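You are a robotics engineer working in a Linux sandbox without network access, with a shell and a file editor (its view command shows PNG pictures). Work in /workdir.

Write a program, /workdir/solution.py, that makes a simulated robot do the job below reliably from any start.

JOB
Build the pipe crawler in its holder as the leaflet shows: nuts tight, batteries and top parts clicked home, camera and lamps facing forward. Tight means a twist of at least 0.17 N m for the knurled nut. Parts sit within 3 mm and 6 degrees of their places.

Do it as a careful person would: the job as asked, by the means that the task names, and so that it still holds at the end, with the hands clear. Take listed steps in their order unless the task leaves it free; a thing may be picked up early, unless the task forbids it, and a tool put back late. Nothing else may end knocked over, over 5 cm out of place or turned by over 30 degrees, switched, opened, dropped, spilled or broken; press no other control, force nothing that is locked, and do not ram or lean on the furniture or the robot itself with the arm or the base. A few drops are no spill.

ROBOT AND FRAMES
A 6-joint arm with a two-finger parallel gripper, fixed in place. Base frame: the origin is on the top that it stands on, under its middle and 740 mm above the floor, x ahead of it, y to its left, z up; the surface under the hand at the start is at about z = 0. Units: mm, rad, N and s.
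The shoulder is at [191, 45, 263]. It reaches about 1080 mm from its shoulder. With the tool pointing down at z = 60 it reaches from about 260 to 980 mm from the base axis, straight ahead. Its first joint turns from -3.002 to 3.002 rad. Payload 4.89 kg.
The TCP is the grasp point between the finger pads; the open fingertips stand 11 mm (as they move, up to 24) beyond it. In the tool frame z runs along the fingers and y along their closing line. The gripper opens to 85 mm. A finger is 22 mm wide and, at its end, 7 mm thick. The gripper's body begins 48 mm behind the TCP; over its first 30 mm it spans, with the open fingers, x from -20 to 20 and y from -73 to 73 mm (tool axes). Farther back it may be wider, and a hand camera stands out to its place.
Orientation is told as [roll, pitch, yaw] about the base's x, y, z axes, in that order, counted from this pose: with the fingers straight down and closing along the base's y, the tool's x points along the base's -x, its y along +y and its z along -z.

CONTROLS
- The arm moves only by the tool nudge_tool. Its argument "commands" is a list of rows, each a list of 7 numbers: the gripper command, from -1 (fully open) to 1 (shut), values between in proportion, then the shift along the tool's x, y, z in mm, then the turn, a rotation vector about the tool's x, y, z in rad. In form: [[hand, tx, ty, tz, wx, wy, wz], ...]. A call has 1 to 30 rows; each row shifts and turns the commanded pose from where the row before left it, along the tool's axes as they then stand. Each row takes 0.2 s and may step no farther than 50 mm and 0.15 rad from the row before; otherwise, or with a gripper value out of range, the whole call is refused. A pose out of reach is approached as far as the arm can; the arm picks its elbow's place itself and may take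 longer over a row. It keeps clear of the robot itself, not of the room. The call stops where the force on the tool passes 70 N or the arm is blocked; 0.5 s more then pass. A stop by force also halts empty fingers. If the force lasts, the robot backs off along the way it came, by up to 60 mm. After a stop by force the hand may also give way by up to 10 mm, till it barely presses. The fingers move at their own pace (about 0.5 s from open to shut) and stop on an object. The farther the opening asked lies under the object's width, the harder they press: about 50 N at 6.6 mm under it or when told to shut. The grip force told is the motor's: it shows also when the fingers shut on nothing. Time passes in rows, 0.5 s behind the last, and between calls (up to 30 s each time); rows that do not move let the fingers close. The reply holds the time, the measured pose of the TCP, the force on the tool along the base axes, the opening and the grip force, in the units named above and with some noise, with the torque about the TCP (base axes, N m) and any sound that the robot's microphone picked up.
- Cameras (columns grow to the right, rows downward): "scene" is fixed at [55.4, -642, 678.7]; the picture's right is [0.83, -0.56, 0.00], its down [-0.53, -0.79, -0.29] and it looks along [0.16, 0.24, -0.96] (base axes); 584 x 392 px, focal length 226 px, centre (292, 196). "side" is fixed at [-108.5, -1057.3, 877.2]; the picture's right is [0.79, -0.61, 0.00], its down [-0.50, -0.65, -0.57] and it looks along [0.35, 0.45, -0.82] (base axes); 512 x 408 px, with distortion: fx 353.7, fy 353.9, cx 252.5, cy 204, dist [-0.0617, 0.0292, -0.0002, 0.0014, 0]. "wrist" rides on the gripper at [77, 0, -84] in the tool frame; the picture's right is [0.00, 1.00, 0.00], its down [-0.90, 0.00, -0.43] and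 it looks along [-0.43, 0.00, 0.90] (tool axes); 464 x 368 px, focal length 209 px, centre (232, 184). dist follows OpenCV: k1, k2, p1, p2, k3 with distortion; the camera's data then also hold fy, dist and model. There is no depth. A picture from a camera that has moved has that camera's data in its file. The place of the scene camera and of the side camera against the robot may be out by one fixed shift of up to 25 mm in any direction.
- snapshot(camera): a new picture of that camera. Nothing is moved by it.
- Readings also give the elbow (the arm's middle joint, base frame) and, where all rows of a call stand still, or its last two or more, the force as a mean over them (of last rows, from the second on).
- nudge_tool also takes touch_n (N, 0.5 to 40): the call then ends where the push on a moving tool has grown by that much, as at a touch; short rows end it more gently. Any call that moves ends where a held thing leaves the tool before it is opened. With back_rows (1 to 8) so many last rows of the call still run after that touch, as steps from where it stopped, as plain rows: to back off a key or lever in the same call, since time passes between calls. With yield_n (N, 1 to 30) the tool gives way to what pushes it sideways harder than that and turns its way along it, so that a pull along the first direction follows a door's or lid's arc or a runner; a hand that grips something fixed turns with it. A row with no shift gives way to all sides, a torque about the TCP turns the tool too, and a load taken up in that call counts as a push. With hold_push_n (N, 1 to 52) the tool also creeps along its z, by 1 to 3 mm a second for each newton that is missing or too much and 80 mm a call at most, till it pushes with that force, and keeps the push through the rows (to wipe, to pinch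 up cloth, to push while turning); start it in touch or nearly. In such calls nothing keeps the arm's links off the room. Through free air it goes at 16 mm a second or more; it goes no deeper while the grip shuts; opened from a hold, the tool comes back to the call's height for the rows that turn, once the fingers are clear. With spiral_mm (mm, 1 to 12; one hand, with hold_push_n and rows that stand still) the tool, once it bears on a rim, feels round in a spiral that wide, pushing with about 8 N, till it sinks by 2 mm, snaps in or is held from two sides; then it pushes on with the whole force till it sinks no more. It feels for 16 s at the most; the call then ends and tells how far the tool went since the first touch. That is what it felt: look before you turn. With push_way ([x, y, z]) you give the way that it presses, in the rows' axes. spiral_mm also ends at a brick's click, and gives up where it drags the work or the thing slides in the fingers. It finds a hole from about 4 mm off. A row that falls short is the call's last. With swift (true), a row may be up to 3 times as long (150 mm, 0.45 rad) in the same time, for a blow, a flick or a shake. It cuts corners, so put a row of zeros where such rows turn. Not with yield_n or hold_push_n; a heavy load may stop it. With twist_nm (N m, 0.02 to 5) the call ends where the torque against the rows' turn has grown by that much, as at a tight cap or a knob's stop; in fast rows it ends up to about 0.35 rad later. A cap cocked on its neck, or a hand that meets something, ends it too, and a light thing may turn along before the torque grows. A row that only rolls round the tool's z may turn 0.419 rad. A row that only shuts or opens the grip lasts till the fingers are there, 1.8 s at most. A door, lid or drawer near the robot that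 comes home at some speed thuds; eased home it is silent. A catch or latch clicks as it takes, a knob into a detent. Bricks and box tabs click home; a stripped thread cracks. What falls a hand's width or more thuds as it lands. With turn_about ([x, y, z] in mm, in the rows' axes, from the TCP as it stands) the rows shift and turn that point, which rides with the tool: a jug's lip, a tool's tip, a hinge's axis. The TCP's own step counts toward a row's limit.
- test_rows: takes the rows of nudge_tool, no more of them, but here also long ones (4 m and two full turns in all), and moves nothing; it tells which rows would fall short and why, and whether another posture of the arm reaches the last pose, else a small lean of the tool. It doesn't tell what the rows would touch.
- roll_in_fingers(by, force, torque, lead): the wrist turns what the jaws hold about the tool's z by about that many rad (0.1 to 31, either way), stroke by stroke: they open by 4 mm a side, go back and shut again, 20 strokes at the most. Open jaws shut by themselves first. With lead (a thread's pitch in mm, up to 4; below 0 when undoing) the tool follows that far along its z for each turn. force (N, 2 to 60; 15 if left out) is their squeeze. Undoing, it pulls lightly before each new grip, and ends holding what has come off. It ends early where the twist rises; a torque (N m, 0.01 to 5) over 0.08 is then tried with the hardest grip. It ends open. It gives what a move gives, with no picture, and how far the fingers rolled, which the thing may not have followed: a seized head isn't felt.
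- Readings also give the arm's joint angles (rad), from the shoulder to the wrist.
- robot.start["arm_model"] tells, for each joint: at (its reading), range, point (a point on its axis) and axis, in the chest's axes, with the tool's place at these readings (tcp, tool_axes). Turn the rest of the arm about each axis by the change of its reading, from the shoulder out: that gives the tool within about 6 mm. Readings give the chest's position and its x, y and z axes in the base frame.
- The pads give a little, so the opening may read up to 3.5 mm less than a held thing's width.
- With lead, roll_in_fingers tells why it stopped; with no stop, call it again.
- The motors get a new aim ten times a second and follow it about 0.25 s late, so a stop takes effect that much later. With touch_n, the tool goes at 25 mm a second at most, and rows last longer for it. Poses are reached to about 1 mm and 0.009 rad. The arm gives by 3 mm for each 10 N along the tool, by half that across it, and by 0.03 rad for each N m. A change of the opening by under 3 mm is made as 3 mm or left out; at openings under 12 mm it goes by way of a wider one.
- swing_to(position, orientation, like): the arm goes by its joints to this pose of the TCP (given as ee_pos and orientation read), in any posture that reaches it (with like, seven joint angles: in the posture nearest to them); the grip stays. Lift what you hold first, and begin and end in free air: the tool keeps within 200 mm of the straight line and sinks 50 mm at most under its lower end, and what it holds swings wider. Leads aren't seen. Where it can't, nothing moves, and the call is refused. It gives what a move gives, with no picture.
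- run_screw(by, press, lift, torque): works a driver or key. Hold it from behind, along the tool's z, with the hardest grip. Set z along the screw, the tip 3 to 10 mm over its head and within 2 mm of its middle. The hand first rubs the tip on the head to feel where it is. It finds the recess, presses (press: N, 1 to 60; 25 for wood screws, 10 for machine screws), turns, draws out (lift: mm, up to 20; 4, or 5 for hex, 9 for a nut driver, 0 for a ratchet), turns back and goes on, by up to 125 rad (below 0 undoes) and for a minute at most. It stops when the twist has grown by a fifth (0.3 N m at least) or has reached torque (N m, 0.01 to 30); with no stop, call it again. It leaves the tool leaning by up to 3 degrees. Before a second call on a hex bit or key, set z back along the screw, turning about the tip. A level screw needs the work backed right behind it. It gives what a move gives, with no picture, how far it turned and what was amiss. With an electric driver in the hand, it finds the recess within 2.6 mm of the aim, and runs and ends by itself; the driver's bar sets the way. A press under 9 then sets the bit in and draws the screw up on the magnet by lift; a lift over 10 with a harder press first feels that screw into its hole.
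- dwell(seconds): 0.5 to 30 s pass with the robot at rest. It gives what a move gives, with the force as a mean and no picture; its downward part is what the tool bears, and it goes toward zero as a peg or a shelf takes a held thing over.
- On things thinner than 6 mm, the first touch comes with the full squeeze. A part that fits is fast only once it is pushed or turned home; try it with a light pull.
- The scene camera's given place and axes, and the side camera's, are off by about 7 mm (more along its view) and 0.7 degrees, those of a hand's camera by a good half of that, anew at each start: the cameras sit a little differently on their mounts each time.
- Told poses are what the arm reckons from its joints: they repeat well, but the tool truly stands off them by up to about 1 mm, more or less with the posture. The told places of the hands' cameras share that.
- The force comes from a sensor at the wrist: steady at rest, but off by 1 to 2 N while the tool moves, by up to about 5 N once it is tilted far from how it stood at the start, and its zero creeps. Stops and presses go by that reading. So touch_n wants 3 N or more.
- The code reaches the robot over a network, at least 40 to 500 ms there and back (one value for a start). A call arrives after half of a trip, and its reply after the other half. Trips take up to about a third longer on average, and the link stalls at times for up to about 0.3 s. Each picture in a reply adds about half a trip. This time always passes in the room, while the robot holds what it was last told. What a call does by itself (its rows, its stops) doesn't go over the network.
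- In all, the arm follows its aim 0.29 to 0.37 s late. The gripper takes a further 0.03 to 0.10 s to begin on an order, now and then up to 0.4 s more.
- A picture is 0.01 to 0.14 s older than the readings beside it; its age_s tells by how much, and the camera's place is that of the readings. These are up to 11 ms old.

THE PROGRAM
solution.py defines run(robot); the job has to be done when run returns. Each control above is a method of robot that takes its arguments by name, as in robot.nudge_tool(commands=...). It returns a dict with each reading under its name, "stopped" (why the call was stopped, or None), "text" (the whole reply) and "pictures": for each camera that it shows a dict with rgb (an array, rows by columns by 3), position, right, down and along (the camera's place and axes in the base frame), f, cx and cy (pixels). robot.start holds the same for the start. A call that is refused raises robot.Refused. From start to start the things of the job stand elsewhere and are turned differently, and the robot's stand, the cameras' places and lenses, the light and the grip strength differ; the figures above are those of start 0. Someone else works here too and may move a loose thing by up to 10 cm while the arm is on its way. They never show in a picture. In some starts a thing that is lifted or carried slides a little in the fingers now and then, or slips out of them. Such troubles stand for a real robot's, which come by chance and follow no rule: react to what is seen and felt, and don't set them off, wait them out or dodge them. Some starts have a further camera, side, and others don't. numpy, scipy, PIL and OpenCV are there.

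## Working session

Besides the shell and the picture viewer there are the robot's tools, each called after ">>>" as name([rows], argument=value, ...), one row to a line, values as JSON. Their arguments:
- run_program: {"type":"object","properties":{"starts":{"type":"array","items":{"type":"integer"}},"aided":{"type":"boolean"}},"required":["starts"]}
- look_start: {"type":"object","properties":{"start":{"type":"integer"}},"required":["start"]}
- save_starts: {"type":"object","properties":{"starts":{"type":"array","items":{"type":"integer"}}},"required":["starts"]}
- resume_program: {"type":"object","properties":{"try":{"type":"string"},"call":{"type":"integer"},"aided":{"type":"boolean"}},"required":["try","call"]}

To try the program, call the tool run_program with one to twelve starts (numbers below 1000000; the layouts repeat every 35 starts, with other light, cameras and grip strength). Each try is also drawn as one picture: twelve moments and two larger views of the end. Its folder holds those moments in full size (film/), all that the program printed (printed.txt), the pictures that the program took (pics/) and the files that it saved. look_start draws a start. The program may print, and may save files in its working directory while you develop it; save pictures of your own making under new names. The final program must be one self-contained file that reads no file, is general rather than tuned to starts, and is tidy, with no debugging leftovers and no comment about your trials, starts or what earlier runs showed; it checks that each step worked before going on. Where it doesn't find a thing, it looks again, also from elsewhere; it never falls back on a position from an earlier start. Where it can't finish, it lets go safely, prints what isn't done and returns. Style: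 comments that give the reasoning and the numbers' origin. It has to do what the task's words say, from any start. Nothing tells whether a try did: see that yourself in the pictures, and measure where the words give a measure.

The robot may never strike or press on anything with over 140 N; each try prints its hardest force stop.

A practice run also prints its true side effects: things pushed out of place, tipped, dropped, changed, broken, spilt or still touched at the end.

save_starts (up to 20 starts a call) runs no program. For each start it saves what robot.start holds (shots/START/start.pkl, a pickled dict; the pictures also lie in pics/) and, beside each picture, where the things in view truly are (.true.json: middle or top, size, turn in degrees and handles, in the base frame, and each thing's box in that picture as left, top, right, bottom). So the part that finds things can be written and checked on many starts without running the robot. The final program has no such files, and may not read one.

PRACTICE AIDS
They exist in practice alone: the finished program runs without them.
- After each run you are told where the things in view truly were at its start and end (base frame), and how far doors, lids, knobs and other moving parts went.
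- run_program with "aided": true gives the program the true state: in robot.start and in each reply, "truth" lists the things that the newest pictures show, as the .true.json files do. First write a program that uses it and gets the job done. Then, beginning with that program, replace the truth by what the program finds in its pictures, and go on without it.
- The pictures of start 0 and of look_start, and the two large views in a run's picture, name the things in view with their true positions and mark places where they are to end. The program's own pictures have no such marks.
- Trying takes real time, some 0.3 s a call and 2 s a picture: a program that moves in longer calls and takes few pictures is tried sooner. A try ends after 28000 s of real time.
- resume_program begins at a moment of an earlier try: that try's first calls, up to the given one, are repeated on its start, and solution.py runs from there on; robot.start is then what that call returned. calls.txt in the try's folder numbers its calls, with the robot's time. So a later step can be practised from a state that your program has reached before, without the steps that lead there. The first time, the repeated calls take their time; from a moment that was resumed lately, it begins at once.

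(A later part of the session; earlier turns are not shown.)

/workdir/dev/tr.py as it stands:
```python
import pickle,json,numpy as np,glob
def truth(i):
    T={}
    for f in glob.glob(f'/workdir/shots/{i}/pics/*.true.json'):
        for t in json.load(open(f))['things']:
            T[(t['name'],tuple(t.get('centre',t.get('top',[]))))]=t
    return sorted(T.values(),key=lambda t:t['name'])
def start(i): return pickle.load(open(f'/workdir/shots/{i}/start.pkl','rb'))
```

```bash
cd /workdir/dev/src; cat 40_find*
```

```text
# ------------------------------------------------------------------------------- finding things

# A pixel's tone is the logarithm of its brightness, of red over green and of green over blue, each
# taken against the bench in the same picture: that cancels the light and the camera's colour cast.
# The ranges hold some 95 % of each material's pixels in sample pictures of the kit.
TONES = np.array([[1 / 3, 1, 0], [1 / 3, -1, 1], [1 / 3, 0, -1]], np.float32)
PALETTE = {BLACK: ((-9, -0.9), (-0.12, 0.16), (-0.32, 0.4)),
           METAL: ((-0.9, 9), (-0.1, 0.06), (-0.22, -0.02)),
           YELLOW: ((-0.95, 9), (0.05, 0.3), (0.33, 9)),
           ORANGE: ((-9, 9), (0.4, 0.72), (0.22, 0.9)),
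           RED: ((-9, 9), (0.62, 9), (-0.25, 0.12)),
           GREEN: ((-1.5, 0), (-0.5, -0.2), (-0.14, 0.12)),
           BLUE: ((-9, -0.25), (-0.7, -0.12), (-9, -0.42)),
           PRINT: ((0, 9), (-0.35, -0.08), (-0.48, -0.22)),
           PAPER: ((-0.3, 9), (-0.09, 0.02), (-0.16, -0.06)),
           BENCH: ((-0.65, 0.35), (-0.035, 0.045), (-0.03, 0.04))}
BEIGE = np.array([0.075, 0.15])     # the bench's own two ratios; a colour cast shifts them by up to 0.07


class ColourView(View):
    """A view that knows how well each pixel agrees with each colour, from 0 to 1."""

    def __init__(self, picture, work, error=np.eye(4), robot=(), things=()):
        super().__init__(picture, error, robot)
        self.layers = {}
        tones = np.log(cv2.GaussianBlur(self.rgb, (0, 0), 0.6) + 12) @ TONES    # 12 damps the grain in the dark
        tones -= self.bench_tone(tones, work, things)
        tones[..., 2] += 0.065 * np.clip(tones[..., 0], -0.8, 0.4)              # shade is a little yellower
        self.colours = np.zeros((len(PALETTE), *tones.shape[:2]), np.float32)
        for colour, ranges in PALETTE.items():
            low, high = np.array(ranges, np.float32).T
            blur = np.float32((0.2, 0.03, 0.03) if colour in (BENCH, PAPER) else (0.2, 0.07, 0.07))
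            self.colours[colour] = np.exp(-(((tones - np.clip(tones, low, high)) / blur) ** 2).sum(-1))
        self.colours[:BENCH] *= 1 - self.colours[BENCH]
        self.colours[PAPER] = np.delete(self.colours, (METAL, BENCH), 0).max(0)  # with the kit printed on it
        self.strange = 1 - cv2.dilate(self.colours[BENCH], np.ones((5, 5)))      # colours bleed by 2 pixels

    def pixel_grid(self, step):
        return np.mgrid[:self.size[1]:step, :self.size[0]:step][::-1].transpose(1, 2, 0)

    def bench_tone(self, tones, work, things):
        """The commonest beige among the pixels that may show the table round the work."""
        pixels, tones = self.pixel_grid(5).reshape(-1, 2), tones[::5, ::5].reshape(-1, 3)
        rays = self.rays(pixels)
        spots = self.eye - rays * self.eye[2] / np.minimum(rays[:, 2:], -0.01)
        weights = (np.exp(-((spots - work) ** 2).sum(1) / 400 ** 2 - ((tones[:, 1:] - BEIGE) ** 2).sum(1) / 0.1 ** 2)
                   * np.isinf(self.nearest(pixels, things)) * ramp(tones[:, 0], 3.7, 4.3) + 1e-12)
        counts, *bins = np.histogram2d(*tones[:, 1:].T, 60, np.c_[BEIGE - 0.15, BEIGE + 0.15], weights=weights)
        peak = np.unravel_index(cv2.GaussianBlur(counts, (0, 0), 3).argmax(), counts.shape)
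        weights *= np.exp(-((tones[:, 1:] - (bins[0][peak[0]], bins[1][peak[1]])) ** 2).sum(1) / 0.03 ** 2) + 1e-12
        return np.average(tones, axis=0, weights=weights).astype(np.float32)

    def known(self, things):
        """The depth and colour of the robot and these things, at every second pixel."""
        grid = self.pixel_grid(2)
        depth, colour = np.full(grid.shape[:2], np.inf, np.float32), np.full(grid.shape[:2], -1)
        for thing in [*self.robot, *things]:
            key = thing.shape, thing.pose.tobytes()
            if key not in self.layers:
                rays = self.rays(grid.reshape(-1, 2))
                near = np.flatnonzero(self.passes(rays, thing))
                layer = np.full((len(rays), 2), 1e6, np.float32)
                layer[near] = np.transpose(thing.hit(self.eye, rays[near]))
                layer[np.isinf(layer[:, 0])] = 1e6
                # One cell more all round takes in the blurred rim.
                layer = layer.reshape(grid.shape)
                layer = np.where(layer < 1e6, layer, cv2.erode(layer, np.ones((3, 3))))
                covered = np.nonzero(layer[..., 0] < 1e6)
                self.layers[key] = covered, *layer[covered].T
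            covered, depths, colours = self.layers[key]
            colour[covered] = np.where(depths < depth[covered], colours, colour[covered])
            depth[covered] = np.minimum(depths, depth[covered])
        return depth, colour

    def tell(self, points, colours, known):
        """How well each point shows its colour, how strange it looks, and whether the picture can tell.

        It can't where a known thing hides the point, or lies behind it and may look the same.
        """
        pixels = self.project(points)
        column, row = np.moveaxis(np.clip(pixels + 0.5, 0, self.size - 1).astype(int), -1, 0)
        depth, behind = self.depth(points), known[1][row // 2, column // 2]
        telling = (self.frames(pixels) & (depth > 20) & (depth < known[0][row // 2, column // 2])
                   & (behind != colours) & (behind != PAPER) & ((behind != METAL) | (colours != BLACK)))
        strange = self.strange[row, column] * (behind < 0)
        return self.colours[colours, row, column] * telling, strange * telling, telling

    def samples(self, thing, count=400):
        """Points all over the thing as it shows from here and in a ring round it, with its colours."""
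        ahead = thing.middle - self.eye
        plane = frame(thing.pose[:3, np.abs(ahead @ thing.pose[:3, :3] / np.ptp(thing.shape.points, axis=0)).argmin()],
                      ahead, self.eye)
        corners = apply(inverse(plane) @ thing.pose, thing.shape.points)
        corners = corners[:, :2] / np.maximum(corners[:, 2:], 0.3 * np.linalg.norm(ahead))
        low, high = corners.min(0), corners.max(0)
        cell = np.sqrt((high - low).prod() / count)
        ring = round(np.sqrt(count) / 10)
        grid = np.meshgrid(*[np.arange(a - (ring - 0.5) * cell, b + ring * cell, cell) for a, b in zip(low, high)], 1)
        rays = np.concatenate(grid, axis=-1) @ plane[:3, :3].T
        layer = np.transpose(thing.hit(self.eye, rays.reshape(-1, 3))).reshape(*rays.shape[:2], 2)
        inside = np.isfinite(layer[..., 0])
        layer = np.where(inside[..., None], layer, 1e6).astype(np.float32)
        for _ in range(ring):
            layer = np.where(layer < 1e6, layer, cv2.erode(layer, np.ones((3, 3))))
        used = layer[..., 0] < 1e6
        return self.eye + rays[used] * layer[used][:, :1], layer[used][:, 1].astype(int), inside[used]


Match = collections.namedtuple("Match", "score pose")
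NO_MATCH, NO_SHIFT = Match(0.0, None), np.zeros((1, 3))
LIKELY, CERTAIN = 0.5, 0.68     # true matches score 0.55 to 0.9, look-alikes less than 0.5 as a rule


def best_of(matches):
    return max(matches, key=lambda match: match.score, default=NO_MATCH)


def shifts_within(span, step, rising=False):
    """A level disc of shifts, or a ball."""
    steps = np.arange(-round(span / step), round(span / step) + 1) * step
    shifts = np.array(list(itertools.product(steps, steps, steps if rising else [0])))
    return shifts[np.linalg.norm(shifts, axis=1) < span + step / 2]


class Search:
    """Looks for shapes in some views, among the things that are already known."""

    def __init__(self, views, others, on_bench=True):
        self.views, self.others, self.on_bench = views, others, on_bench
        self.known = {view: view.known(others) for view in views}

    def likeness(self, thing, views, shifts=NO_SHIFT, count=400):
        """For each shift of the thing: how well its colours fill its outline, less how far they spill over.

        A rim that is neither bench nor a known thing counts as half a spill: that rules out the floor.
        The tenth of a view that the sums start from drags a mostly hidden thing down.
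        """
        filled, seen, spilt, seen_round = np.array([[0], [0.1], [0.05], [0.1]]) * np.ones(len(shifts))
        for view in views:
            points, colours, inside = view.samples(thing, count)
            agrees, strange, telling = view.tell(points + shifts[:, None], colours, self.known[view])
            filled += agrees[:, inside].mean(1)
            seen += telling[:, inside].mean(1)
            spilt += np.maximum(agrees, strange * self.on_bench / 2)[:, ~inside].mean(1)
            seen_round += telling[:, ~inside].mean(1)
        return filled / seen - spilt / seen_round

    def shown(self, thing, view, shifts=NO_SHIFT):
        """The share of the thing on which the view can tell."""
        points, colours, inside = view.samples(thing)
        return view.tell(points + shifts[:, None], colours, self.known[view])[2][:, inside].mean()

    def seeds(self, shape, around, reach, count, heights):
        """The points within reach of a place at which a patch of the shape's colour and size stands out most."""
        steps = np.arange(-reach - 3 * shape.radius, reach + 3 * shape.radius, shape.radius / 8)
        peaks = []
        for height in heights:
            points = np.concatenate(np.meshgrid(around[0] + steps, around[1] + steps, height), axis=-1)
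            sums = np.zeros((*points.shape[:2], 2), np.float32)
            for view in self.views:
                agrees, _, telling = np.max([view.tell(points, colour, self.known[view])
                                             for colour in shape.main_colours], axis=0)
                sums += np.dstack([agrees, telling]) * (300 / np.linalg.norm(points - view.eye, axis=-1))[..., None] ** 4
            narrow, wide = [cv2.GaussianBlur(sums, (0, 0), width) for width in (3, 8)]
            patch = narrow[..., 0] / (narrow[..., 1] + wide[..., 1] / 5 + 1e-3) - wide[..., 0] / (wide[..., 1] + 1e-3)
            tops = ((patch == cv2.dilate(patch, np.ones((9, 9)))) & (patch > 0.04)
                    & (np.linalg.norm(points[..., :2] - around[:2], axis=-1) < reach))
            peaks += zip(patch[tops], points[tops])
        seeds = []
        for _, point in sorted(peaks, key=lambda peak: -peak[0]):
            if len(seeds) < count and all(np.linalg.norm(point - seed) > shape.radius for seed in seeds):
                seeds.append(point)
        return seeds

    def best(self, shape, poses, span, step, slack=ON_TABLE, doubt=lambda pose: 0):
        """The Match that explains the views best, among these poses shifted by up to span."""
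        coarse, fine = [shifts_within(*sizes, slack is ANYHOW) for sizes in ((span, step), (0.7 * step, step / 3))]
        first = Thing(shape, poses[0])
        away = {view: np.linalg.norm(first.middle - view.eye) for view in self.views}
        merit = {view: self.shown(first, view, coarse) / away[view] for view in self.views}
        views = [view for view in sorted(merit, key=merit.get)[-3:] if merit[view] >= max(merit.values()) / 2]
        for shifts in (coarse, fine):
            scores = [self.likeness(Thing(shape, pose), views, shifts) - doubt(pose) for pose in poses]
            rough = sorted((Match(row.max(), shift(*shifts[row.argmax()]) @ pose) for row, pose in zip(scores, poses)),
                           key=lambda match: -match.score)
            poses = [match.pose for match in rough[:50]]
        reach = max(3, *[step / 2 * view.focal / away[view] for view in views])
        found, tried = [], []
        for score, pose in rough:
            if len(tried) < 12 and score > max(0.1, rough[0].score - 0.15) and all(
                    angle_between(pose, other) > 0.6 for other in tried):
                tried.append(pose)
                thing = Thing(shape, pose)
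                share = fit(thing, views, slack, others=self.others, reaches=np.geomspace(reach, 1.5, 5))
                likeness = self.likeness(thing, views, count=1600)[0]
                found.append(Match((2 * likeness + share) / 3 - doubt(pose), thing.pose))
        return best_of(found)

    def at(self, kind, place, likely_up=None):
        """The best Match of a part that rests on the table about this place.

        Lying on another face than expected has to show: it costs 0.04, twice the scatter of the score.
        """
        poses = [shift(*place[:2]) @ turn(yaw * Z) @ kind.resting(up) for up in kind.ups for yaw in kind.yaws(up)]
        return self.best(kind.shape, poses, 0.8 * kind.shape.radius, kind.shape.radius / 6,
                         doubt=lambda pose: 0.04 * (likely_up is not None and pose[2, :3] @ likely_up < 0.9))

    def near(self, kind, around, reach, count, likely_up=None):
        """Matches of a part on the table, at the likeliest places within reach of a point."""
        height = 1.3 * apply(kind.resting(kind.ups[0]), kind.shape.middle)[2]
        return [self.at(kind, seed, likely_up) for seed in self.seeds(kind.shape, around, reach, count, [height])]

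    def anyhow(self, kind, around, reach):
        """The best Match of a part that may lean or lie on something. It takes views from several sides."""
        matches = []
        for seed in self.seeds(kind.shape, around, reach, 3, range(15, 130, 15)):
            poses = [shift(*seed) @ turned @ shift(*-kind.shape.middle) for turned in kind.attitudes]
            matches.append(self.best(kind.shape, poses, 0.6 * kind.shape.radius, kind.shape.radius / 5, ANYHOW))
        match = best_of(matches)
        return match if match.pose is None else match._replace(pose=kind.plainest(match.pose))
```

```bash
cd /workdir/dev/src; cat 50_plan* 55_hand*
```

```text
# ------------------------------------------------------------------------------------- planning

Grasp = collections.namedtuple("Grasp", "tool width opening")      # the tool in the part's frame
Move = collections.namedtuple("Move", "source grasp target seats")
NO_LOAD = np.zeros((0, 4))
STAND_OFF = 85      # from here the camera has the part in full view, and the hand is above the others
TIP_ROOM = 2.5      # between fingertip and table: twice what the arm's reckoning may be out
OVERHANG = 230      # how far hand and wrist may stray from the work, into a room that is unknown


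def corridor(pose):
    """The way in to a tool pose, from the stand-off; the last 15 mm go straight down."""
    return [shift(*STAND_OFF * unit(Z - pose[:3, 2])) @ pose, shift(z=15) @ pose, pose]


def load_balls(shape, grasp):
    return move_balls(inverse(grasp.tool), as_balls(lattice(box(*zip(shape.low, shape.high)), 14)))


def pad_contact(shape, tool, width):
    """The area in mm2 on which each pad bears; 0 if a wider bit of the shape is within 1 mm of them."""
    def inside(half_gap, spare):
        across, along = np.meshgrid(np.linspace(-10 - spare, 10 + spare, 11), np.linspace(-37, spare - 1, 19))
        return [(shape.clearance(apply(tool, np.c_[across.ravel(), np.full(across.size, side * half_gap),
                                                   along.ravel() + fingertip(width)])) < 0).sum() for side in BOTH]

    return 0 if any(inside(width / 2 + 1.5, 2)) else 4 * min(inside(width / 2 - 0.9, 0))


def turns_needed(up):
    """How many quarter turns stand a part upright."""
    return int(round(1 - up[2]))


def strain(joints):
    """0 in a comfortable posture; more near the stand's pole, stretched, folded or twisted."""
    pan, _, elbow, _, bend, roll = joints
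    return (3 * ramp(-pan, 1.5, 2) + 2 * ramp(elbow, 0.5, 0) + 3 * ramp(elbow, 2.35, 2.75)
            + ramp(abs(bend - np.pi / 2), 0.6, 1.3) + ramp(abs(roll), 1.5, 3) / 2)


def beyond(corners, points):
    """How far each point lies outside the polygon round these corners, seen from above."""
    sides = ConvexHull(np.array(corners)[:, :2], qhull_options="QJ").equations
    return (points[:, :2] @ sides[:, :2].T + sides[:, 2]).max(1)


def clearance(balls, things):
    """The least distance between the balls and the things, up to 40 mm."""
    least = 40.0
    for thing in things:
        away = np.linalg.norm(balls[:, :3] - thing.middle, axis=1) - balls[:, 3]
        near = balls[away < thing.shape.radius + least]
        if len(near):
            least = min(least, (thing.clearance(near[:, :3]) - near[:, 3]).min())
    return least


class Planner:
    """Finds grasps, free spots and routes among the things on the table."""

    def __init__(self, arm, tool):
        self.arm = arm
        self.fixed = [Thing(STAND, np.eye(4))]
        self.crawler = Thing(HULL_IN_HOLDER)
        self.loose = []
        self.on_table = []          # points where the table is known to be
        self.visited = [arm.origin, tool[:3, 3], tool[:3, 3] + 20 * X, tool[:3, 3] + 20 * Y]
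        self.barred = []            # tool poses that did not work out
        self.daring = False         # whether tight and skewed grasps count too

    def things(self, without=None):
        return [thing for thing in [*self.fixed, self.crawler, *self.loose]
                if thing is not without and thing.pose is not None]

    def room(self, joints, gap, load=NO_LOAD, without=None):
        """How near the robot and its load come to a thing, its bulk to the table or to itself."""
        pose = self.arm.pose(joints)
        long_links, wrist = self.arm.balls(joints)
        body = move_balls(pose, BODY_BALLS)
        front = np.vstack([body, wrist])
        bulk = np.vstack([front, long_links[6:]])
        balls = np.vstack([bulk, move_balls(pose, np.vstack([finger_balls(round(gap)), load]))])
        return min(clearance(balls, self.things(without)), (bulk[:, 2] - bulk[:, 3]).min(),
                   (cdist(body[:, :3], long_links[:, :3]) - body[:, 3:] - long_links[:, 3]).min(),
                   OVERHANG - (beyond(self.on_table + self.visited, front) + front[:, 3]).max())

    def effort(self, pose):
        """The greatest strain on the way in to a tool pose; infinite where it can't be done."""
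        joints = [self.arm.solve(step) for step in corridor(pose)[::2]]
        if any(q is None for q in joints) or any(
                distance(pose, other) < 15 and angle_between(pose, other) < 0.2 for other in self.barred):
            return np.inf
        return max(strain(q) for q in joints)

    def passable(self, part, pose, grasp, margin, load_margin):
        """Whether the hand gets to the part in this pose, and away with it, with room to spare."""
        top, low, end = corridor(pose @ grasp.tool)
        load = load_balls(part.shape, grasp)
        hand = np.vstack([finger_balls(round(grasp.opening)), BODY_BALLS])
        for tool in (end, low, blend(low, top, 0.33), blend(low, top, 0.67), top):
            joints = self.arm.solve(tool)
            if (joints is None or self.room(joints, 85 if tool is top else grasp.opening, without=part) < margin
                    or clearance(move_balls(tool, hand), [Thing(part.shape, pose)]) < 0.8
                    or clearance(move_balls(tool, load), self.things(part)) < load_margin):
                return False
        return True

    def opened(self, part, pose, grasp):
        """The grasp with the widest opening that gets through, or None."""
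        for spare, margin in [(22, 6), (12, 6)] + [(8, 2)] * self.daring:
            wide = grasp._replace(opening=min(grasp.width + spare, 85))
            # The load is taken as a box, which may well reach into a close neighbour.
            if self.passable(part, pose, wide, margin, load_margin=-10):
                return wide
        return None

    def seating(self, part, pose, seat):
        """The move that takes an upright part from above and straight to its seat, or None."""
        if pose[2, 2] < 0.97:
            return None
        closing, tips, width = part.kind.hold
        options = []
        for side in BOTH:
            grasp = Grasp(frame(side * closing, -Z, tips + fingertip(width) * Z), width, width + 7)
            sources, targets = [sorted((self.effort(at @ twin @ grasp.tool), k) for k, twin
                                       in enumerate(part.kind.twins)) for at in (pose, seat)]
            options += [(first + second, grasp, pose @ part.kind.twins[i], seat @ part.kind.twins[j])
                        for first, i in sources for second, j in targets[:2] if first + second < np.inf]
        for _, grasp, source, target in sorted(options, key=lambda option: option[0]):
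            if self.room(self.arm.solve(target @ grasp.tool), grasp.opening, without=part) > 0.5:
                wide = self.opened(part, source, grasp)
                if wide:
                    return Move(source, wide, target, True)
        return None

    def grasps(self, part, pose, new_up=None):
        """Grasps to lift the part by and set it down as it lies, or with new_up on top; best first.

        The pads close along a level line and the tool leans about that line, so the part can be
        tipped by the difference between the lean at which it is taken and that at which it is left.
        """
        up, options = pose[2, :3], []
        skews = (0, -0.18, 0.18, -0.35, 0.35) if self.daring and new_up is None else (0,)
        new_up = up if new_up is None else new_up
        for rank, (closing, middle, width) in enumerate(part.kind.grips):
            if max(abs(closing @ up), abs(closing @ new_up)) > 0.25:
                continue
            corners = np.vstack([*finger_solids(width), *finger_solids(min(width + 22, 85))])
            for side, lean, skew in itertools.product(BOTH, np.arange(-70, 71, 7) * DEG, skews):
                level = apply(turn(skew * up), unit(closing - up * (closing @ up)))
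                back = np.cos(lean) * up + np.sin(lean) * np.cross(level, up)
                if back @ new_up < np.cos(71 * DEG):
                    continue
                # The pads reach half their width past the middle, unless the table is in the way.
                tool = frame(side * level, -back, middle) @ shift(z=11 - fingertip(width))
                for way in (up, new_up):
                    lowest = (apply(tool, corners) @ way).min() - (part.shape.points @ way).min()
                    tool = shift(*way * max(0, TIP_ROOM - lowest)) @ tool
                area = pad_contact(part.shape, tool, width) if skew == 0 else 50
                if area >= 30:
                    cost = self.effort(pose @ tool) + 0.15 * rank + 5 * abs(skew) + 40 / area - back @ (up + new_up)
                    options.append((cost, Grasp(tool, width + 20 * abs(skew), 85)))
        for cost, grasp in sorted(options, key=lambda option: option[0]):
            grasp = cost < np.inf and self.opened(part, pose, grasp)
            if grasp:
                yield grasp

    def spots(self, part, pose):
        """A few roomy places on the table, in easy reach and near the way to the crawler."""
        polar = np.array(list(itertools.product(np.arange(400, 781, 25), np.arange(-1.7, 2.6, 0.04))))
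        points = self.arm.origin * (1, 1, 0) + 30 * Z + polar[:, :1] * np.c_[
            np.cos(polar[:, 1]), np.sin(polar[:, 1]), np.zeros(len(polar))]
        points = points[beyond(self.on_table, points) < -10]
        others = [*self.things(part), Thing(FINISHED, self.crawler.pose)]
        free = np.min([thing.clearance(points) for thing in others], axis=0) - part.shape.radius / 3
        cost = cdist(points, [pose[:3, 3], self.crawler.middle]).sum(1) - 6 * np.minimum(free, 70 + part.shape.radius)
        chosen = []
        for k in np.argsort(cost):
            if len(chosen) < 8 and free[k] > 30 and all(np.linalg.norm(points[k] - p) > 70 for p in chosen):
                chosen.append(points[k])
        return [shift(x, y) for x, y, _ in chosen]

    def transfers(self, part, pose, new_up=None):
        """Moves that leave the part on a free spot, as it lies or with new_up on top; best first."""
        rest = part.kind.resting(pose[2, :3] if new_up is None else new_up)
        targets = [(0.3 * rank, spot @ turn(yaw * DEG * Z) @ rest)
                   for rank, spot in enumerate(self.spots(part, pose)) for yaw in range(0, 360, 30)]
        for grasp in itertools.islice(self.grasps(part, pose, new_up), 6):
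            costs = [cost + self.effort(target @ grasp.tool) + 0.1 * angle_between(target, pose)
                     for cost, target in targets]
            free = (targets[k][1] for k in np.argsort(costs) if costs[k] < np.inf
                    and self.passable(part, targets[k][1], grasp, margin=10, load_margin=20))
            yield from (Move(pose, grasp, target, False) for target in itertools.islice(free, 6))

    def first_move(self, part, pose, seat, moves):
        """The first of this many moves that bring the part from this pose to its seat, or None."""
        if moves == 1:
            return self.seating(part, pose, seat)
        needed = turns_needed(pose[2, :3])
        ups = [up for up in part.kind.ups if turns_needed(up) == needed - 1] + [None] * (moves > needed + 1)
        return next((move for up in ups for move in self.transfers(part, pose, up)
                     if self.first_move(part, move.target, seat, moves - 1)), None)

    def next_move(self, part, seat):
        """The part's next move toward its seat: with room to spare if it can be, else more daring."""
        least = turns_needed(part.pose[2, :3]) + 1
        for self.daring, moves in itertools.product((False, True), (least, least + 1)):
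            move = self.first_move(part, part.pose, seat, moves)
            if move:
                return move
        return None

    def move_aside(self, part):
        """A move that takes the part to a free spot, or None."""
        for self.daring in (False, True):
            for move in self.transfers(part, part.pose):
                return move
        return None

    def hemmed_in(self, part):
        """Whether the crawler, once it has its wheels, would leave the part no room to be taken."""
        built = Thing(FINISHED, self.crawler.pose)
        near = clearance(as_balls(apply(part.pose, part.shape.points)), [built])
        if not 8 < near < 40:
            return near <= 8
        self.daring, self.fixed = False, [*self.fixed, built]
        grasp = next(self.grasps(part, part.pose), None)
        self.fixed.pop()
        return grasp is None

    def viewpoint(self, point, away, facing=None):
        """A free tool pose that points at a place from so far away, or None.

        The camera is to be on the side that facing names, if any. It leans only to gain reach.
        """
        outward = unit((point - self.arm.origin) * (1, 1, 0))
        options = []
        for lean, yaw in itertools.product((0, -15, 15, 30, 45), range(0, 360, 30)):
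            pose = (shift(*point) @ turn(lean * DEG * np.cross(outward, Z)) @ turn(yaw * DEG * Z)
                    @ frame(np.cross(Z, outward), -Z, away * Z))
            joints = self.arm.solve(pose)
            if joints is not None:
                wish = -outward if facing is None else facing
                options.append((strain(joints) + abs(lean) / 20 - 2 * wish @ pose[:3, 0], pose, joints))
        return next((pose for _, pose, joints in sorted(options, key=lambda option: option[0])
                     if self.room(joints, 85) > 20), None)

    def route(self, start, goal, gap, load=NO_LOAD, without=None):
        """Tool poses from these joint angles to those: straight, else by way of a raised posture.

        Away from its ends a route keeps 25 mm from everything known, if it can, and so 80 mm above
        the table: that clears any loose part, also one that has been moved unseen.
        """
        hand = np.vstack([finger_balls(round(gap)), load])[:, :3]

        def spare(joints):
            lowest = apply(self.arm.pose(joints), hand)[:, 2].min()
            return min(self.room(joints, gap, load, without), lowest - 55)

        ends = [(self.arm.pose(joints), spare(joints)) for joints in (start, goal)]
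        detours = [(0, 600), *itertools.product((0.12, 0.25, 0.45, 0.7, 1), (600, 430, 780))]
        for margin, swing, (share, radius) in itertools.product((25, 10), (0, 1), detours):
            raised = self.arm.solve(frame(Y, -Z, (self.arm.origin[0] + radius, 0, 400)))
            raised[0] = self.arm.polar(self.on_table[0] if self.on_table else self.visited[1])[1]
            vias = [start, *[q + share * (raised - q) * (swing, 1, 1, 1, 1, 0) for q in (start, goal)], goal]
            # A step of the path shifts the hand by 30 mm or so.
            path = np.vstack([np.linspace(a, b, int(np.abs((b - a) * (30, 25, 18, 12, 12, 5)).max()) + 2)
                              for a, b in zip(vias, vias[1:])])
            if all(spare(q) >= min(margin, *[least - 3 + margin / 125 * distance(self.arm.pose(q), end)
                                             for end, least in ends]) for q in path):
                return [self.arm.pose(q) for q in path]
        raise Setback("no free route")


# --------------------------------------------------------------------------------------- moving

GIVE = np.array([0.15, 0.15, 0.3])      # mm for each N along the tool's axes, as given for the arm


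def paced(poses, step=46.0):
    """One pose for each row, along the line through these poses, with a gentle start and end."""
    marks = np.cumsum([0] + [max(distance(a, b) / step, angle_between(a, b) / 0.14, 1e-9)
                             for a, b in zip(poses, poses[1:])])
    for count in itertools.count(1):
        sizes = np.minimum(1, 0.4 * np.minimum(np.arange(count) + 1, count - np.arange(count)))
        if sizes.sum() >= marks[-1]:
            break
    places = np.interp(np.cumsum(sizes) / sizes.sum() * marks[-1], marks, np.arange(len(poses)))
    legs = np.minimum(places.astype(int), len(poses) - 2)
    return [blend(poses[leg], poses[leg + 1], place - leg) for leg, place in zip(legs, places)]


class Hand:
    """Moves the tool along poses, and keeps the newest readings."""

    def __init__(self, robot):
        self.robot = robot
        self.opening, self.aim = 85.0, None
        self.read(robot.start)

    def read(self, reply):
        self.reply, self.gap = reply, reply["finger_gap"]
        self.joints = np.delete(reply["joint angles"], 2)       # the third of the seven is idle
        self.pose = shift(*reply["ee_pos"])
        self.pose[:3, :3] = Rotation.from_euler("xyz", reply["orientation"]).as_matrix() * (-1, 1, -1)
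        # Rows count from the robot's aim, which it does not tell. What was last asked for and what
        # it reads are each within half a millimetre of that; their mean is nearer still.
        near = self.aim is not None and distance(self.aim, self.pose) < 1.5 and (
            angle_between(self.aim, self.pose) < 0.012)
        self.aim = blend(self.aim, self.pose, 0.5) if near else self.pose

    def rows(self, poses, **options):
        """Runs one row for each pose; tells whether nothing stopped it."""
        for first in range(0, len(poses), 30):
            steps = [inverse(a) @ b for a, b in itertools.pairwise([self.aim, *poses[first:first + 30]])]
            if np.linalg.norm(steps[0][:3, 3]) > 49.9 or angle_between(steps[0], np.eye(4)) > 0.149:
                return False
            self.aim = poses[first + len(steps) - 1]
            self.read(self.robot.nudge_tool(
                commands=[[1 - self.opening / 42.5, *step[:3, 3].tolist(), *turn_vector(step).tolist()]
                          for step in steps], **options))
            if self.reply["stopped"]:
                return False
        return True

    def go(self, *poses, step=46.0):
        """Through free air. The still row at the end lets the arm catch up before a picture."""
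        if not self.rows(paced([self.aim, *poses], step) + [poses[-1]]) or distance(self.pose, poses[-1]) > 8:
            raise Setback(f"the arm did not get there ({self.reply['stopped']})")

    def feel(self, *poses, force, step=5.0):
        """Slowly, ready to stop at a touch; tells whether it did."""
        return not self.rows(paced([self.aim, *poses], step), touch_n=force)

    def grip(self, opening):
        self.opening = float(np.clip(opening, 0, 85))
        self.rows([self.aim])

    def press(self, force, seconds=1.0, **options):
        """Pushes along the tool with this force and eases off; tells whether a catch snapped."""
        if self.rows([self.aim] * round(seconds / 0.2), hold_push_n=force, **options):
            # The robot's aim now lies beyond the tool by what the arm has given.
            snapped, load = self.heard("snap"), self.reply["contact_force"] @ self.pose[:3, :3]
            self.aim = self.pose @ shift(*-GIVE * load)
            self.rows(paced([self.aim, self.pose], 10))
            return snapped
        return self.heard("snap")

    def heard(self, sound):
        return sound in self.reply["text"].lower()

    def lost_hold(self):
        return "left the tool" in (self.reply["stopped"] or "")
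```

```bash
cd /workdir/dev/src; cat 60_job*; cd ..; cat spy.py stub.py load.py truthpose.py ed.py
```

```text
# -------------------------------------------------------------------------------------- the job

class Builder:
    def __init__(self, robot):
        self.robot, self.hand, self.arm = robot, Hand(robot), Arm(robot.start)
        self.plan = Planner(self.arm, self.hand.pose)
        self.crawler = self.plan.crawler
        self.seated = []            # (kind, seat) of what has been fitted
        self.views = []
        self.camera_in_tool = inverse(self.hand.pose) @ camera_pose(robot.start["pictures"]["wrist"])
        self.camera_error = np.eye(4)

    # ------------------------------------------------------------------------------ looking

    def look(self):
        picture = self.robot.snapshot(camera="wrist")["pictures"]["wrist"]
        tool = camera_pose(picture) @ inverse(self.camera_in_tool)
        view = View(picture, self.camera_error,
                    [Thing(gripper_shape(round(self.hand.gap)), tool), Thing(STAND, np.eye(4))])
        view.tool = tool
        self.views.append(view)
        return view

    def travel(self, pose, part=None, grasp=None):
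        """Through free air, with the part in the fingers or else with them wide open."""
        goal = self.arm.solve(pose)
        if goal is None:
            raise Setback("out of reach")
        if part is None:
            self.hand.opening = 85
        load = NO_LOAD if part is None else load_balls(part.shape, grasp)
        self.hand.go(*self.plan.route(self.hand.joints, goal, max(self.hand.gap, self.hand.opening), load, part), pose)

    def look_at(self, point, away, facing=None):
        pose = self.plan.viewpoint(point, away, facing)
        if pose is None:
            return None
        self.travel(pose)
        return self.look()

    def survey(self):
        self.find_hull()
        hull = self.crawler.pose
        self.plan.on_table = list(apply(hull, np.vstack([np.zeros(3), box(250, 230, 0)])))
        for side in BOTH:
            for camera in sorted(BOTH, key=lambda s: s * hull[:3, 0] @ hull[:3, 3]):
                pose = hull @ shift(z=320) @ turn(side * 20 * DEG * X) @ frame(-camera * Y, -Z, np.zeros(3))
                if self.arm.solve(pose) is not None:
                    self.travel(pose)
                    self.look()
                    break
        self.find_obstacles()
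        for facing in (X, Y, -X, -Y):
            self.look_at(apply(hull, HULL_TOP * Z), 120, hull[:3, :3] @ facing)
        self.calibrate(self.views[-4:])
        for x, y in ((-135, 130), (-380, 130), (-380, -160), (-135, -160), (135, -160), (380, -160), (380, 130), (135, 130)):
            self.plan.visited.append(apply(hull, np.array([x, y, 0])))
            self.look_at(self.plan.visited[-1], 230)
        self.calibrate(self.views)
        self.find_parts()
        self.plan.on_table += [part.middle for part in self.plan.loose if part.pose is not None]

    def calibrate(self, views):
        """Finds the hull's pose and the camera's true place on the hand together."""
        hull = Thing(HULL, self.crawler.pose)
        fit(hull, views, reaches=(8, 6, 4, 2.5, 1.5, 1.5), mounting=MOUNTING)
        self.camera_error = inverse(views[0].told) @ views[0].pose
        self.crawler.pose = hull.pose
        for view in self.views:
            view.pose = view.told @ self.camera_error

    def built(self):
        """The crawler's pieces so far, each as a thing of its own."""
        return [Thing(HULL_IN_HOLDER, self.crawler.pose),
                *[Thing(kind.shape, self.crawler.pose @ seat) for kind, seat in self.seated]]

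    def measure_seat(self, kind, seat, view, held):
        """The seat's pose. The hull has play in its holder, and the cover on the hull."""
        hull, *pieces = self.built()
        hull.shape = HULL
        base = hull if kind is NUTS else next((piece for piece in pieces if piece.shape is COVER), hull)
        expected = base.pose
        others = [held, *[piece for piece in pieces if piece is not base]]
        if fit(base, [view], (1, 1, 0.3, 0.002, 0.002, 0.01), others=others, reaches=(3, 2, 1.5)) < 0.4:
            return self.crawler.pose @ seat
        moved = base.pose @ inverse(expected) @ self.crawler.pose
        if base is hull:
            self.crawler.pose = moved
        return moved @ seat

    def measure_held(self, part, grasp, view, others):
        """The tool's pose in the frame of the part, as the picture shows it in the fingers."""
        held = Thing(part.shape, view.tool @ inverse(grasp.tool))
        share = fit(held, [view], IN_FINGERS, view.tool, others, reaches=(6, 4, 2.5, 1.5))
        return inverse(held.pose) @ view.tool, share

    # ----------------------------------------------------------------------------- handling

    def approach(self, part, next_move):
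        """Goes to the stand-off for the part's next move, till a look from there bears it out."""
        for _ in range(5):
            move = next_move()
            if move is None:
                raise Setback(f"no way to take the {part.kind.name}")
            self.travel(corridor(move.source @ move.grasp.tool)[0])
            planned = part.pose
            self.locate(part)
            source = part.pose @ inverse(planned) @ move.source
            if (distance(source, move.source) < 15 and angle_between(source, move.source) < 0.3
                    and self.plan.passable(part, source, move.grasp, 1.5, -10)):
                return move._replace(source=source)
        raise Setback(f"the {part.kind.name} is not where it was seen")

    def take(self, part, move):
        hand, (top, low, end) = self.hand, corridor(move.source @ move.grasp.tool)
        hand.opening = move.grasp.opening
        if hand.feel(top, low, end, force=8) and distance(hand.pose, end) > 3:
            hand.go(top)
            raise Setback(f"something is in the way at the {part.kind.name}")
        hand.grip(0)
        gap = hand.gap
        if not -5 < hand.gap - move.grasp.width < 4:
            self.plan.barred.append(end)
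            hand.grip(move.grasp.opening)
            hand.go(low, top)
            raise Setback(f"the fingers missed the {part.kind.name}, gap {gap} for {move.grasp.width}")
        self.measure_held(part, move.grasp, self.look(), ())
        hand.go(low, top, step=25)

    def let_go(self, opening):
        self.hand.grip(opening)
        self.hand.go(*corridor(self.hand.pose)[1::-1], step=25)

    def set_down(self, part, move):
        hand, end = self.hand, move.target @ move.grasp.tool
        self.travel(corridor(end)[0], part, move.grasp)
        self.measure_held(part, move.grasp, self.look(), ())
        hand.go(shift(z=15) @ end, shift(z=8) @ end, step=25)
        if not hand.feel(shift(z=-5) @ end, force=4, step=1.5):
            raise Setback("no table under the part")
        part.pose = move.target
        self.let_go(min(move.grasp.opening, hand.gap + 16))

    def fit_in(self, part, move, seat):
        hand, kind = self.hand, part.kind
        twin = inverse(self.crawler.pose @ seat) @ move.target
        self.travel(corridor(move.target @ move.grasp.tool)[0], part, move.grasp)
        view = self.look()
        tool, _ = self.measure_held(part, move.grasp, view, ())
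        end = self.measure_seat(kind, seat, view, Thing(part.shape, view.tool @ inverse(tool))) @ twin @ move.grasp.tool
        self.end = end
        hand.go(shift(z=kind.entry + 5) @ end, step=20)
        hand.feel(shift(z=-2) @ end, force=4, step=1.5)

        def height():
            return hand.pose[2, 3] - end[2, 3]

        if kind.joint == "thread":
            hand.press(8, spiral_mm=3)
            for _ in range(6):
                hand.read(self.robot.roll_in_fingers(by=31, force=15, torque=0.25, lead=1.0))
                if hand.reply["stopped"]:
                    break
            opening = hand.gap
            hand.grip(0)
            for k in range(6):
                hand.rows([hand.aim @ turn(0.012 * Z)] + [hand.aim @ turn(0.012 * Z)] * 2)
                print("     twist", hand.reply["moment"], hand.reply["orientation"])
                if abs(hand.reply["moment"][2]) > 0.2:
                    break
        elif kind.joint == "click":
            if not hand.press(50, spiral_mm=3):
                hand.press(52, 1.6)
        else:
            if height() > 1:
                hand.press(10, 1 + height() / 16)
            if height() > 5:
                hand.press(12, spiral_mm=3)
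        self.let_go(move.grasp.width + 8)
        self.plan.loose.remove(part)
        self.seated.append((kind, seat))
        self.crawler.shape = self.crawler.shape.joined(kind.shape, seat)
        hand.grip(85)
        self.look()

    def install(self, kind, seat):
        for _ in range(9):
            part = min((part for part in self.plan.loose if part.kind is kind),
                       key=lambda part: 1000 * turns_needed(part.pose[2, :3]) + distance(part.pose, self.crawler.pose @ seat))
            try:
                move = self.approach(part, lambda: self.plan.next_move(part, self.crawler.pose @ seat))
                self.take(part, move)
                if move.seats:
                    return self.fit_in(part, move, seat)
                self.set_down(part, move)
            except Setback as setback:
                print("setback:", setback)
                if self.hand.lost_hold():
                    part.pose = shift(*self.hand.pose[:2, 3]) @ kind.resting(kind.ups[0])
                    self.hand.opening = 85
                    self.hand.go(shift(z=40) @ self.hand.pose)
                    self.locate(part)
                elif self.hand.opening == 0:
                    self.let_go(self.hand.gap + 12)
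        raise Setback(f"gave up on the {kind.name}")

    def build(self):
        self.survey()
        for part in [part for part in self.plan.loose if self.plan.hemmed_in(part)]:
            for _ in range(3):
                try:
                    move = self.approach(part, lambda: self.plan.move_aside(part))
                    self.take(part, move)
                    self.set_down(part, move)
                    break
                except Setback as setback:
                    print("setback:", setback)
        for kind, seat in STEPS:
            self.install(kind, seat)


def run(robot):
    Builder(robot).build()


# ======================= dev only
import pickle, time, traceback
np.set_printoptions(suppress=True, precision=2, linewidth=200)
LOG = []; CTX = {'b': None, 'tag': '', 'truth': {}}
def note_truth(r):
    for t in r.get('truth') or []:
        if t['name'] in ('crawler hull', 'crawler leaflet'): CTX['truth'][t['name']] = t
class Spy:
    def __init__(s, r): s.r = r; s.start = r.start; s.Refused = r.Refused; s.n = 0; note_truth(r.start)
    def __getattr__(s, name):
        def call(**k):
            o = getattr(s.r, name)(**k); s.n += 1; b = CTX['b']
            if name == 'snapshot':
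                note_truth(o); CTX['last'] = o.get('truth')
                p = dict(o['pictures'][k['camera']]); p.update(name=CTX['tag'], n=s.n, gap=b.hand.gap, ee=b.hand.pose, truth=o.get('truth'), err=b.camera_error, crawler=b.crawler.pose,
                    seated=len(b.seated), loose=[(x.kind.name, x.pose) for x in b.plan.loose], cam=k['camera']); LOG.append(p)
            elif name != 'test_rows':
                opts = {a: v for a, v in k.items() if a != 'commands'}
                lines = [l for l in o['text'].split('\n') if not l.startswith('joints allow') and l.split(':')[0] not in ('t', 'ee_pos', 'orientation', 'contact_force', 'moment', 'finger_gap', 'finger_force', 'joint angles', 'elbow', 'chest position', 'chest axes', 'mean force', 'truth')]
                txt = ' | '.join(lines).replace('the force on the tool changed by as much as was asked', 'TOUCH').replace("; the commanded pose now lies on the row's line, as far along as the tool got", '').replace('the commanded pose is now the measured one', 'RESET')
                if (opts and 'touch_n' not in opts) or o['stopped'] or 'sound' in txt or 'heard' in txt or VERBOSE or (CTX['tag'].startswith('fit_in') and len(k['commands']) in (7, 8, 9) and b.hand.opening == 0):
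                    e = getattr(b, 'end', None); d = (np.array(o['ee_pos']) - e[:3, 3]) if e is not None else np.zeros(3)
                    print(f"   #{s.n} t={o['t']} {name[:5]} {opts} d={(d if abs(d).max() < 60 else np.array(o['ee_pos'])).round(1)} F={o['contact_force']} gap={o['finger_gap']} {txt[:TXT]}".replace("'", ''))
            return o
        return call
VERBOSE = False; TXT = 430
def traced(name, show=None):
    old = getattr(Builder, name)
    def new(self, *a, **k):
        tag = CTX['tag']; CTX['tag'] = name + ''.join(' ' + x.kind.name for x in a if isinstance(x, Part)); before = self.crawler.pose
        try: out = old(self, *a, **k)
        finally: CTX['tag'] = tag
        if show: print(f"#{self.robot.n} t={self.hand.reply['t']:.0f} {name}", *show(self, out, before, *a))
        return out
    setattr(Builder, name, new)
def dpose(a, b):
    E = inverse(a) @ b; return f"{E[:3, 3].round(1)} {(turn_vector(E) / DEG).round(1)}"
def run(robot):
    b = CTX['b'] = Builder(Spy(robot)); t0 = time.process_time()
    try: b.build()
    except Exception: print(traceback.format_exc()[-1500:])
    print('cpu', round(time.process_time() - t0), 'pics', len(LOG))
    pickle.dump(dict(start=robot.start, pics=LOG), open('pics.pkl', 'wb'))
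traced('survey'); traced('locate')
traced('calibrate', lambda s, o, c, *a: (dpose(np.eye(4), s.camera_error), 'hull', s.crawler.pose[:3, 3]))
traced('take', lambda s, o, c, p, m: (p.kind.name, 'seat' if m.seats else 'move', 'gap', s.hand.gap, 'of', m.grasp.width, 'lean %.0f' % (np.arccos(-s.hand.pose[2, 2].clip(-1, 1)) / DEG), 'r %.0f' % s.arm.polar(p.middle)[0], 'DARING' * s.plan.daring))
traced('set_down'); traced('fit_in')
traced('measure_held', lambda s, o, c, p, g, *a: (dpose(np.eye(4), inverse(o[0]) @ g.tool), 'share %.2f' % o[1]))
traced('measure_seat', lambda s, o, c, k, seat, *a: (dpose(c @ seat, o),))
def _find_hull(self):
    if 'crawler hull' not in CTX['truth']: self.look()
    self.crawler.pose = truth_pose(CTX['truth']['crawler hull'])
def _find_obstacles(self):
    t = CTX['truth'].get('crawler leaflet'); L = truth_pose(t) if t else self.crawler.pose @ shift(-150, 190)
    self.plan.fixed += [Thing(LEAFLET, L), Thing(WALL, L), Thing(BIN, self.crawler.pose @ shift(570, 330))]
def _find_parts(self):
    seen = {}
    for T in [self.robot.start['truth']] + [p['truth'] for p in LOG]:
        for t in T or []:
            if t['name'] in KINDS: seen[t['name'], tuple(np.round(np.array(t['centre']) / 3))] = t
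    for t in seen.values():
        k = KINDS[t['name']]; p = Part(k, on_table(k.shape, truth_pose(t)))
        if all(np.linalg.norm(p.middle - q.middle) > 15 for q in self.plan.loose): self.plan.loose.append(p)
    print(len(self.plan.loose), 'parts')
def _locate(self, part):
    view = self.look(); before = part.pose
    def true():
        ts = [t for t in CTX['last'] if KINDS.get(t['name']) is part.kind and all(np.linalg.norm(t['centre'] - q.middle) > 9 for q in self.built()[1:])]
        ts = [t for t in ts if all(np.linalg.norm(t['centre'] - q.middle) > 5 for q in self.plan.loose if q is not part)]
        return min(ts, key=lambda t: np.linalg.norm(t['centre'] - part.middle)) if ts else None
    t = true()
    if t is None or np.linalg.norm(t['centre'] - part.middle) > 25:
        if t is None: self.robot.snapshot(camera='scene'); t = true()
        for d in ((0, 0), (200, 0), (-200, 0), (0, 200), (0, -200)):
            if t is None: self.look_at(part.middle + (*d, 0), 250); t = true()
        print('   moved', t); view = self.look_at(np.array(t['centre']), 100); t = true()
    slack = ON_TABLE * (1, 1, 1, 1, 1, 1e-3 if part.kind is NUTS else 1)
    q = fit(part, [view], slack)
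    if q < .5 or np.linalg.norm(t['centre'] - part.middle) > 3:
        best = (0, on_table(part.shape, truth_pose(t)))
        for up in part.kind.ups:
            for yaw in range(0, 360, 15):
                p = Part(part.kind, shift(*t['centre'][:2]) @ turn(yaw * DEG * Z) @ part.kind.resting(up))
                p.pose[2, 3] += (t['centre'][2] - p.middle[2]) * (t['foot_top_z'][0] > 4)
                if abs(p.middle[2] - t['centre'][2]) < 3 and abs(np.arccos(up[2]) / DEG - t['tilt']) < (20 if part.kind is not AXLES else 200): best = max(best, (fit(p, [view], slack), p.pose), key=lambda x: x[0])
        print('   truth differs', q, t, best[0]); q, part.pose = best
    print(f'   locate {part.kind.name} share {q:.2f} vs truth', (part.middle - t['centre']).round(1), 'tilt', t['tilt'])
Builder.find_hull = _find_hull; Builder.find_obstacles = _find_obstacles; Builder.find_parts = _find_parts; Builder.locate = _locate
import glob,sys,time,pickle
for f in sorted(glob.glob('/workdir/dev/src/*.py')): exec(compile(open(f).read(),f,'exec'))
exec(open('/workdir/dev/truthpose.py').read())
from tr import *
np.set_printoptions(suppress=True,precision=2,linewidth=170)
from show import pics
from mont import mont
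import os
def view_of(p,start):
    cit=inverse(Hand(type('R',(),{'start':start})).pose)@camera_pose(start['pictures']['wrist'])
    tool=camera_pose(p)@inverse(cit)
    v=View(p,p['err'],[Thing(gripper_shape(round(p['gap'])),tool),Thing(STAND,np.eye(4))]); v.tool=tool; v.p=p
    return v
def overlay(v,things,sc=3,crop=None,others=()):
    im=cv2.resize(v.rgb.astype(np.uint8),None,fx=sc,fy=sc,interpolation=cv2.INTER_CUBIC); allp=[]
    for k,t in enumerate(things):
        pts,_=t.shape.outline(apply(inverse(t.pose),v.eye),np.linalg.norm(t.middle-v.eye)/v.focal*1.5); pts=apply(t.pose,pts); pts=pts[v.sees(pts,others)]
        px=(v.project(pts)+.5)*sc-.5; allp.append(px)
        for x,y in px: im[min(int(round(y)),len(im)-1),int(round(x))]=[(255,0,255),(0,255,255),(0,255,0)][k%3]
    if crop:
        c=((v.project(things[0].middle)+.5)*sc).astype(int); w,h=crop; x0=int(np.clip(c[0]-w//2,0,im.shape[1]-w)); y0=int(np.clip(c[1]-h//2,0,im.shape[0]-h)); im=im[y0:y0+h,x0:x0+w]
    return im
def save(ims,cols,sc=1):
    if os.path.exists('/tmp/v.png'): os.remove('/tmp/v.png')
    mont(ims,'/tmp/v.png',cols,sc)
def cview_of(p,start):
    v0=view_of(p,start); H=p['crawler']
    v=ColourView(p,H[:3,3] if H is not None else v0.tool[:3,3]*(1,1,0),p['err'],v0.robot); v.tool=v0.tool; v.p=p; return v
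CC=np.array([(0,0,0),(150,150,255),(255,255,0),(255,140,0),(255,0,0),(0,200,0),(0,0,255),(0,255,255),(255,255,255),(150,130,90)],float)
def paint(v):
    c=v.colours.copy(); c[PAPER]*=1.01; k=c.argmax(0); m=c.max(0)[...,None].clip(0,1); return (CC[k]*m+(1-m)*np.array([255,0,255])*.6).astype(np.uint8)
def perr(kind,pose,T):
    """error to nearest truth of this kind: mm, degrees (modulo twins)"""
    ts=[t for t in T if KINDS.get(t['name']) is kind]; m=apply(pose,kind.shape.middle)
    if not ts: return 999,999,None
    t=min(ts,key=lambda t:np.linalg.norm(t['centre']-m)); P=truth_pose(t)
    a=min(angle_between(pose@w,P) for w in kind.twins)/DEG
    if kind is AXLES: a=np.arccos(abs(pose[:3,1]@P[:3,1]).clip(0,1))/DEG
    if kind is NUTS: a=np.arccos((pose[:3,2]@P[:3,2]).clip(-1,1))/DEG
    return np.linalg.norm(t['centre']-m),a,t
ALL=[COVERS,AXLES,BATTERIES,NUTS,ANTENNAS,HEADS,MOTORS,LAMPS,MASTS]
KINDS={'wheel axle':AXLES,'gear motor':MOTORS,'battery pack':BATTERIES,'crawler cover':COVERS,'knurled nut':NUTS,'camera mast':MASTS,'camera head':HEADS,'head lamp':LAMPS,'stub antenna':ANTENNAS}
def truth_pose(t):
    R=turn(t['yaw']*DEG*Z); c=np.array(t['centre'],float)
    if t['name']=='crawler hull': return shift(c[0],c[1])@R
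    if t['name']=='crawler leaflet': return shift(c[0],c[1])@R@shift(0,-96.5)
    k=KINDS[t['name']]; a=t.get('tilt',0)*DEG
    R=R@turn({BATTERIES:-Y,LAMPS:X,HEADS:X}.get(k,Y)*a)
    return shift(*(c-apply(R,k.shape.middle)))@R
def on_table(shape,P): return shift(z=-apply(P,shape.points)[:,2].min())@P
def fuse(shape,other,seat):
    return Shape(shape.solids+[(c,apply(seat,p)) for c,p in other.solids])
def sub(p,a,b):
    p='/workdir/dev/'+p; s=open(p).read(); assert a in s,(p,a); open(p,'w').write(s.replace(a,b))
def between(p,a,b,new):
    p='/workdir/dev/'+p; s=open(p).read(); i=s.index(a); j=s.index(b,i) if b else len(s); open(p,'w').write(s[:i]+new+s[j:])
```

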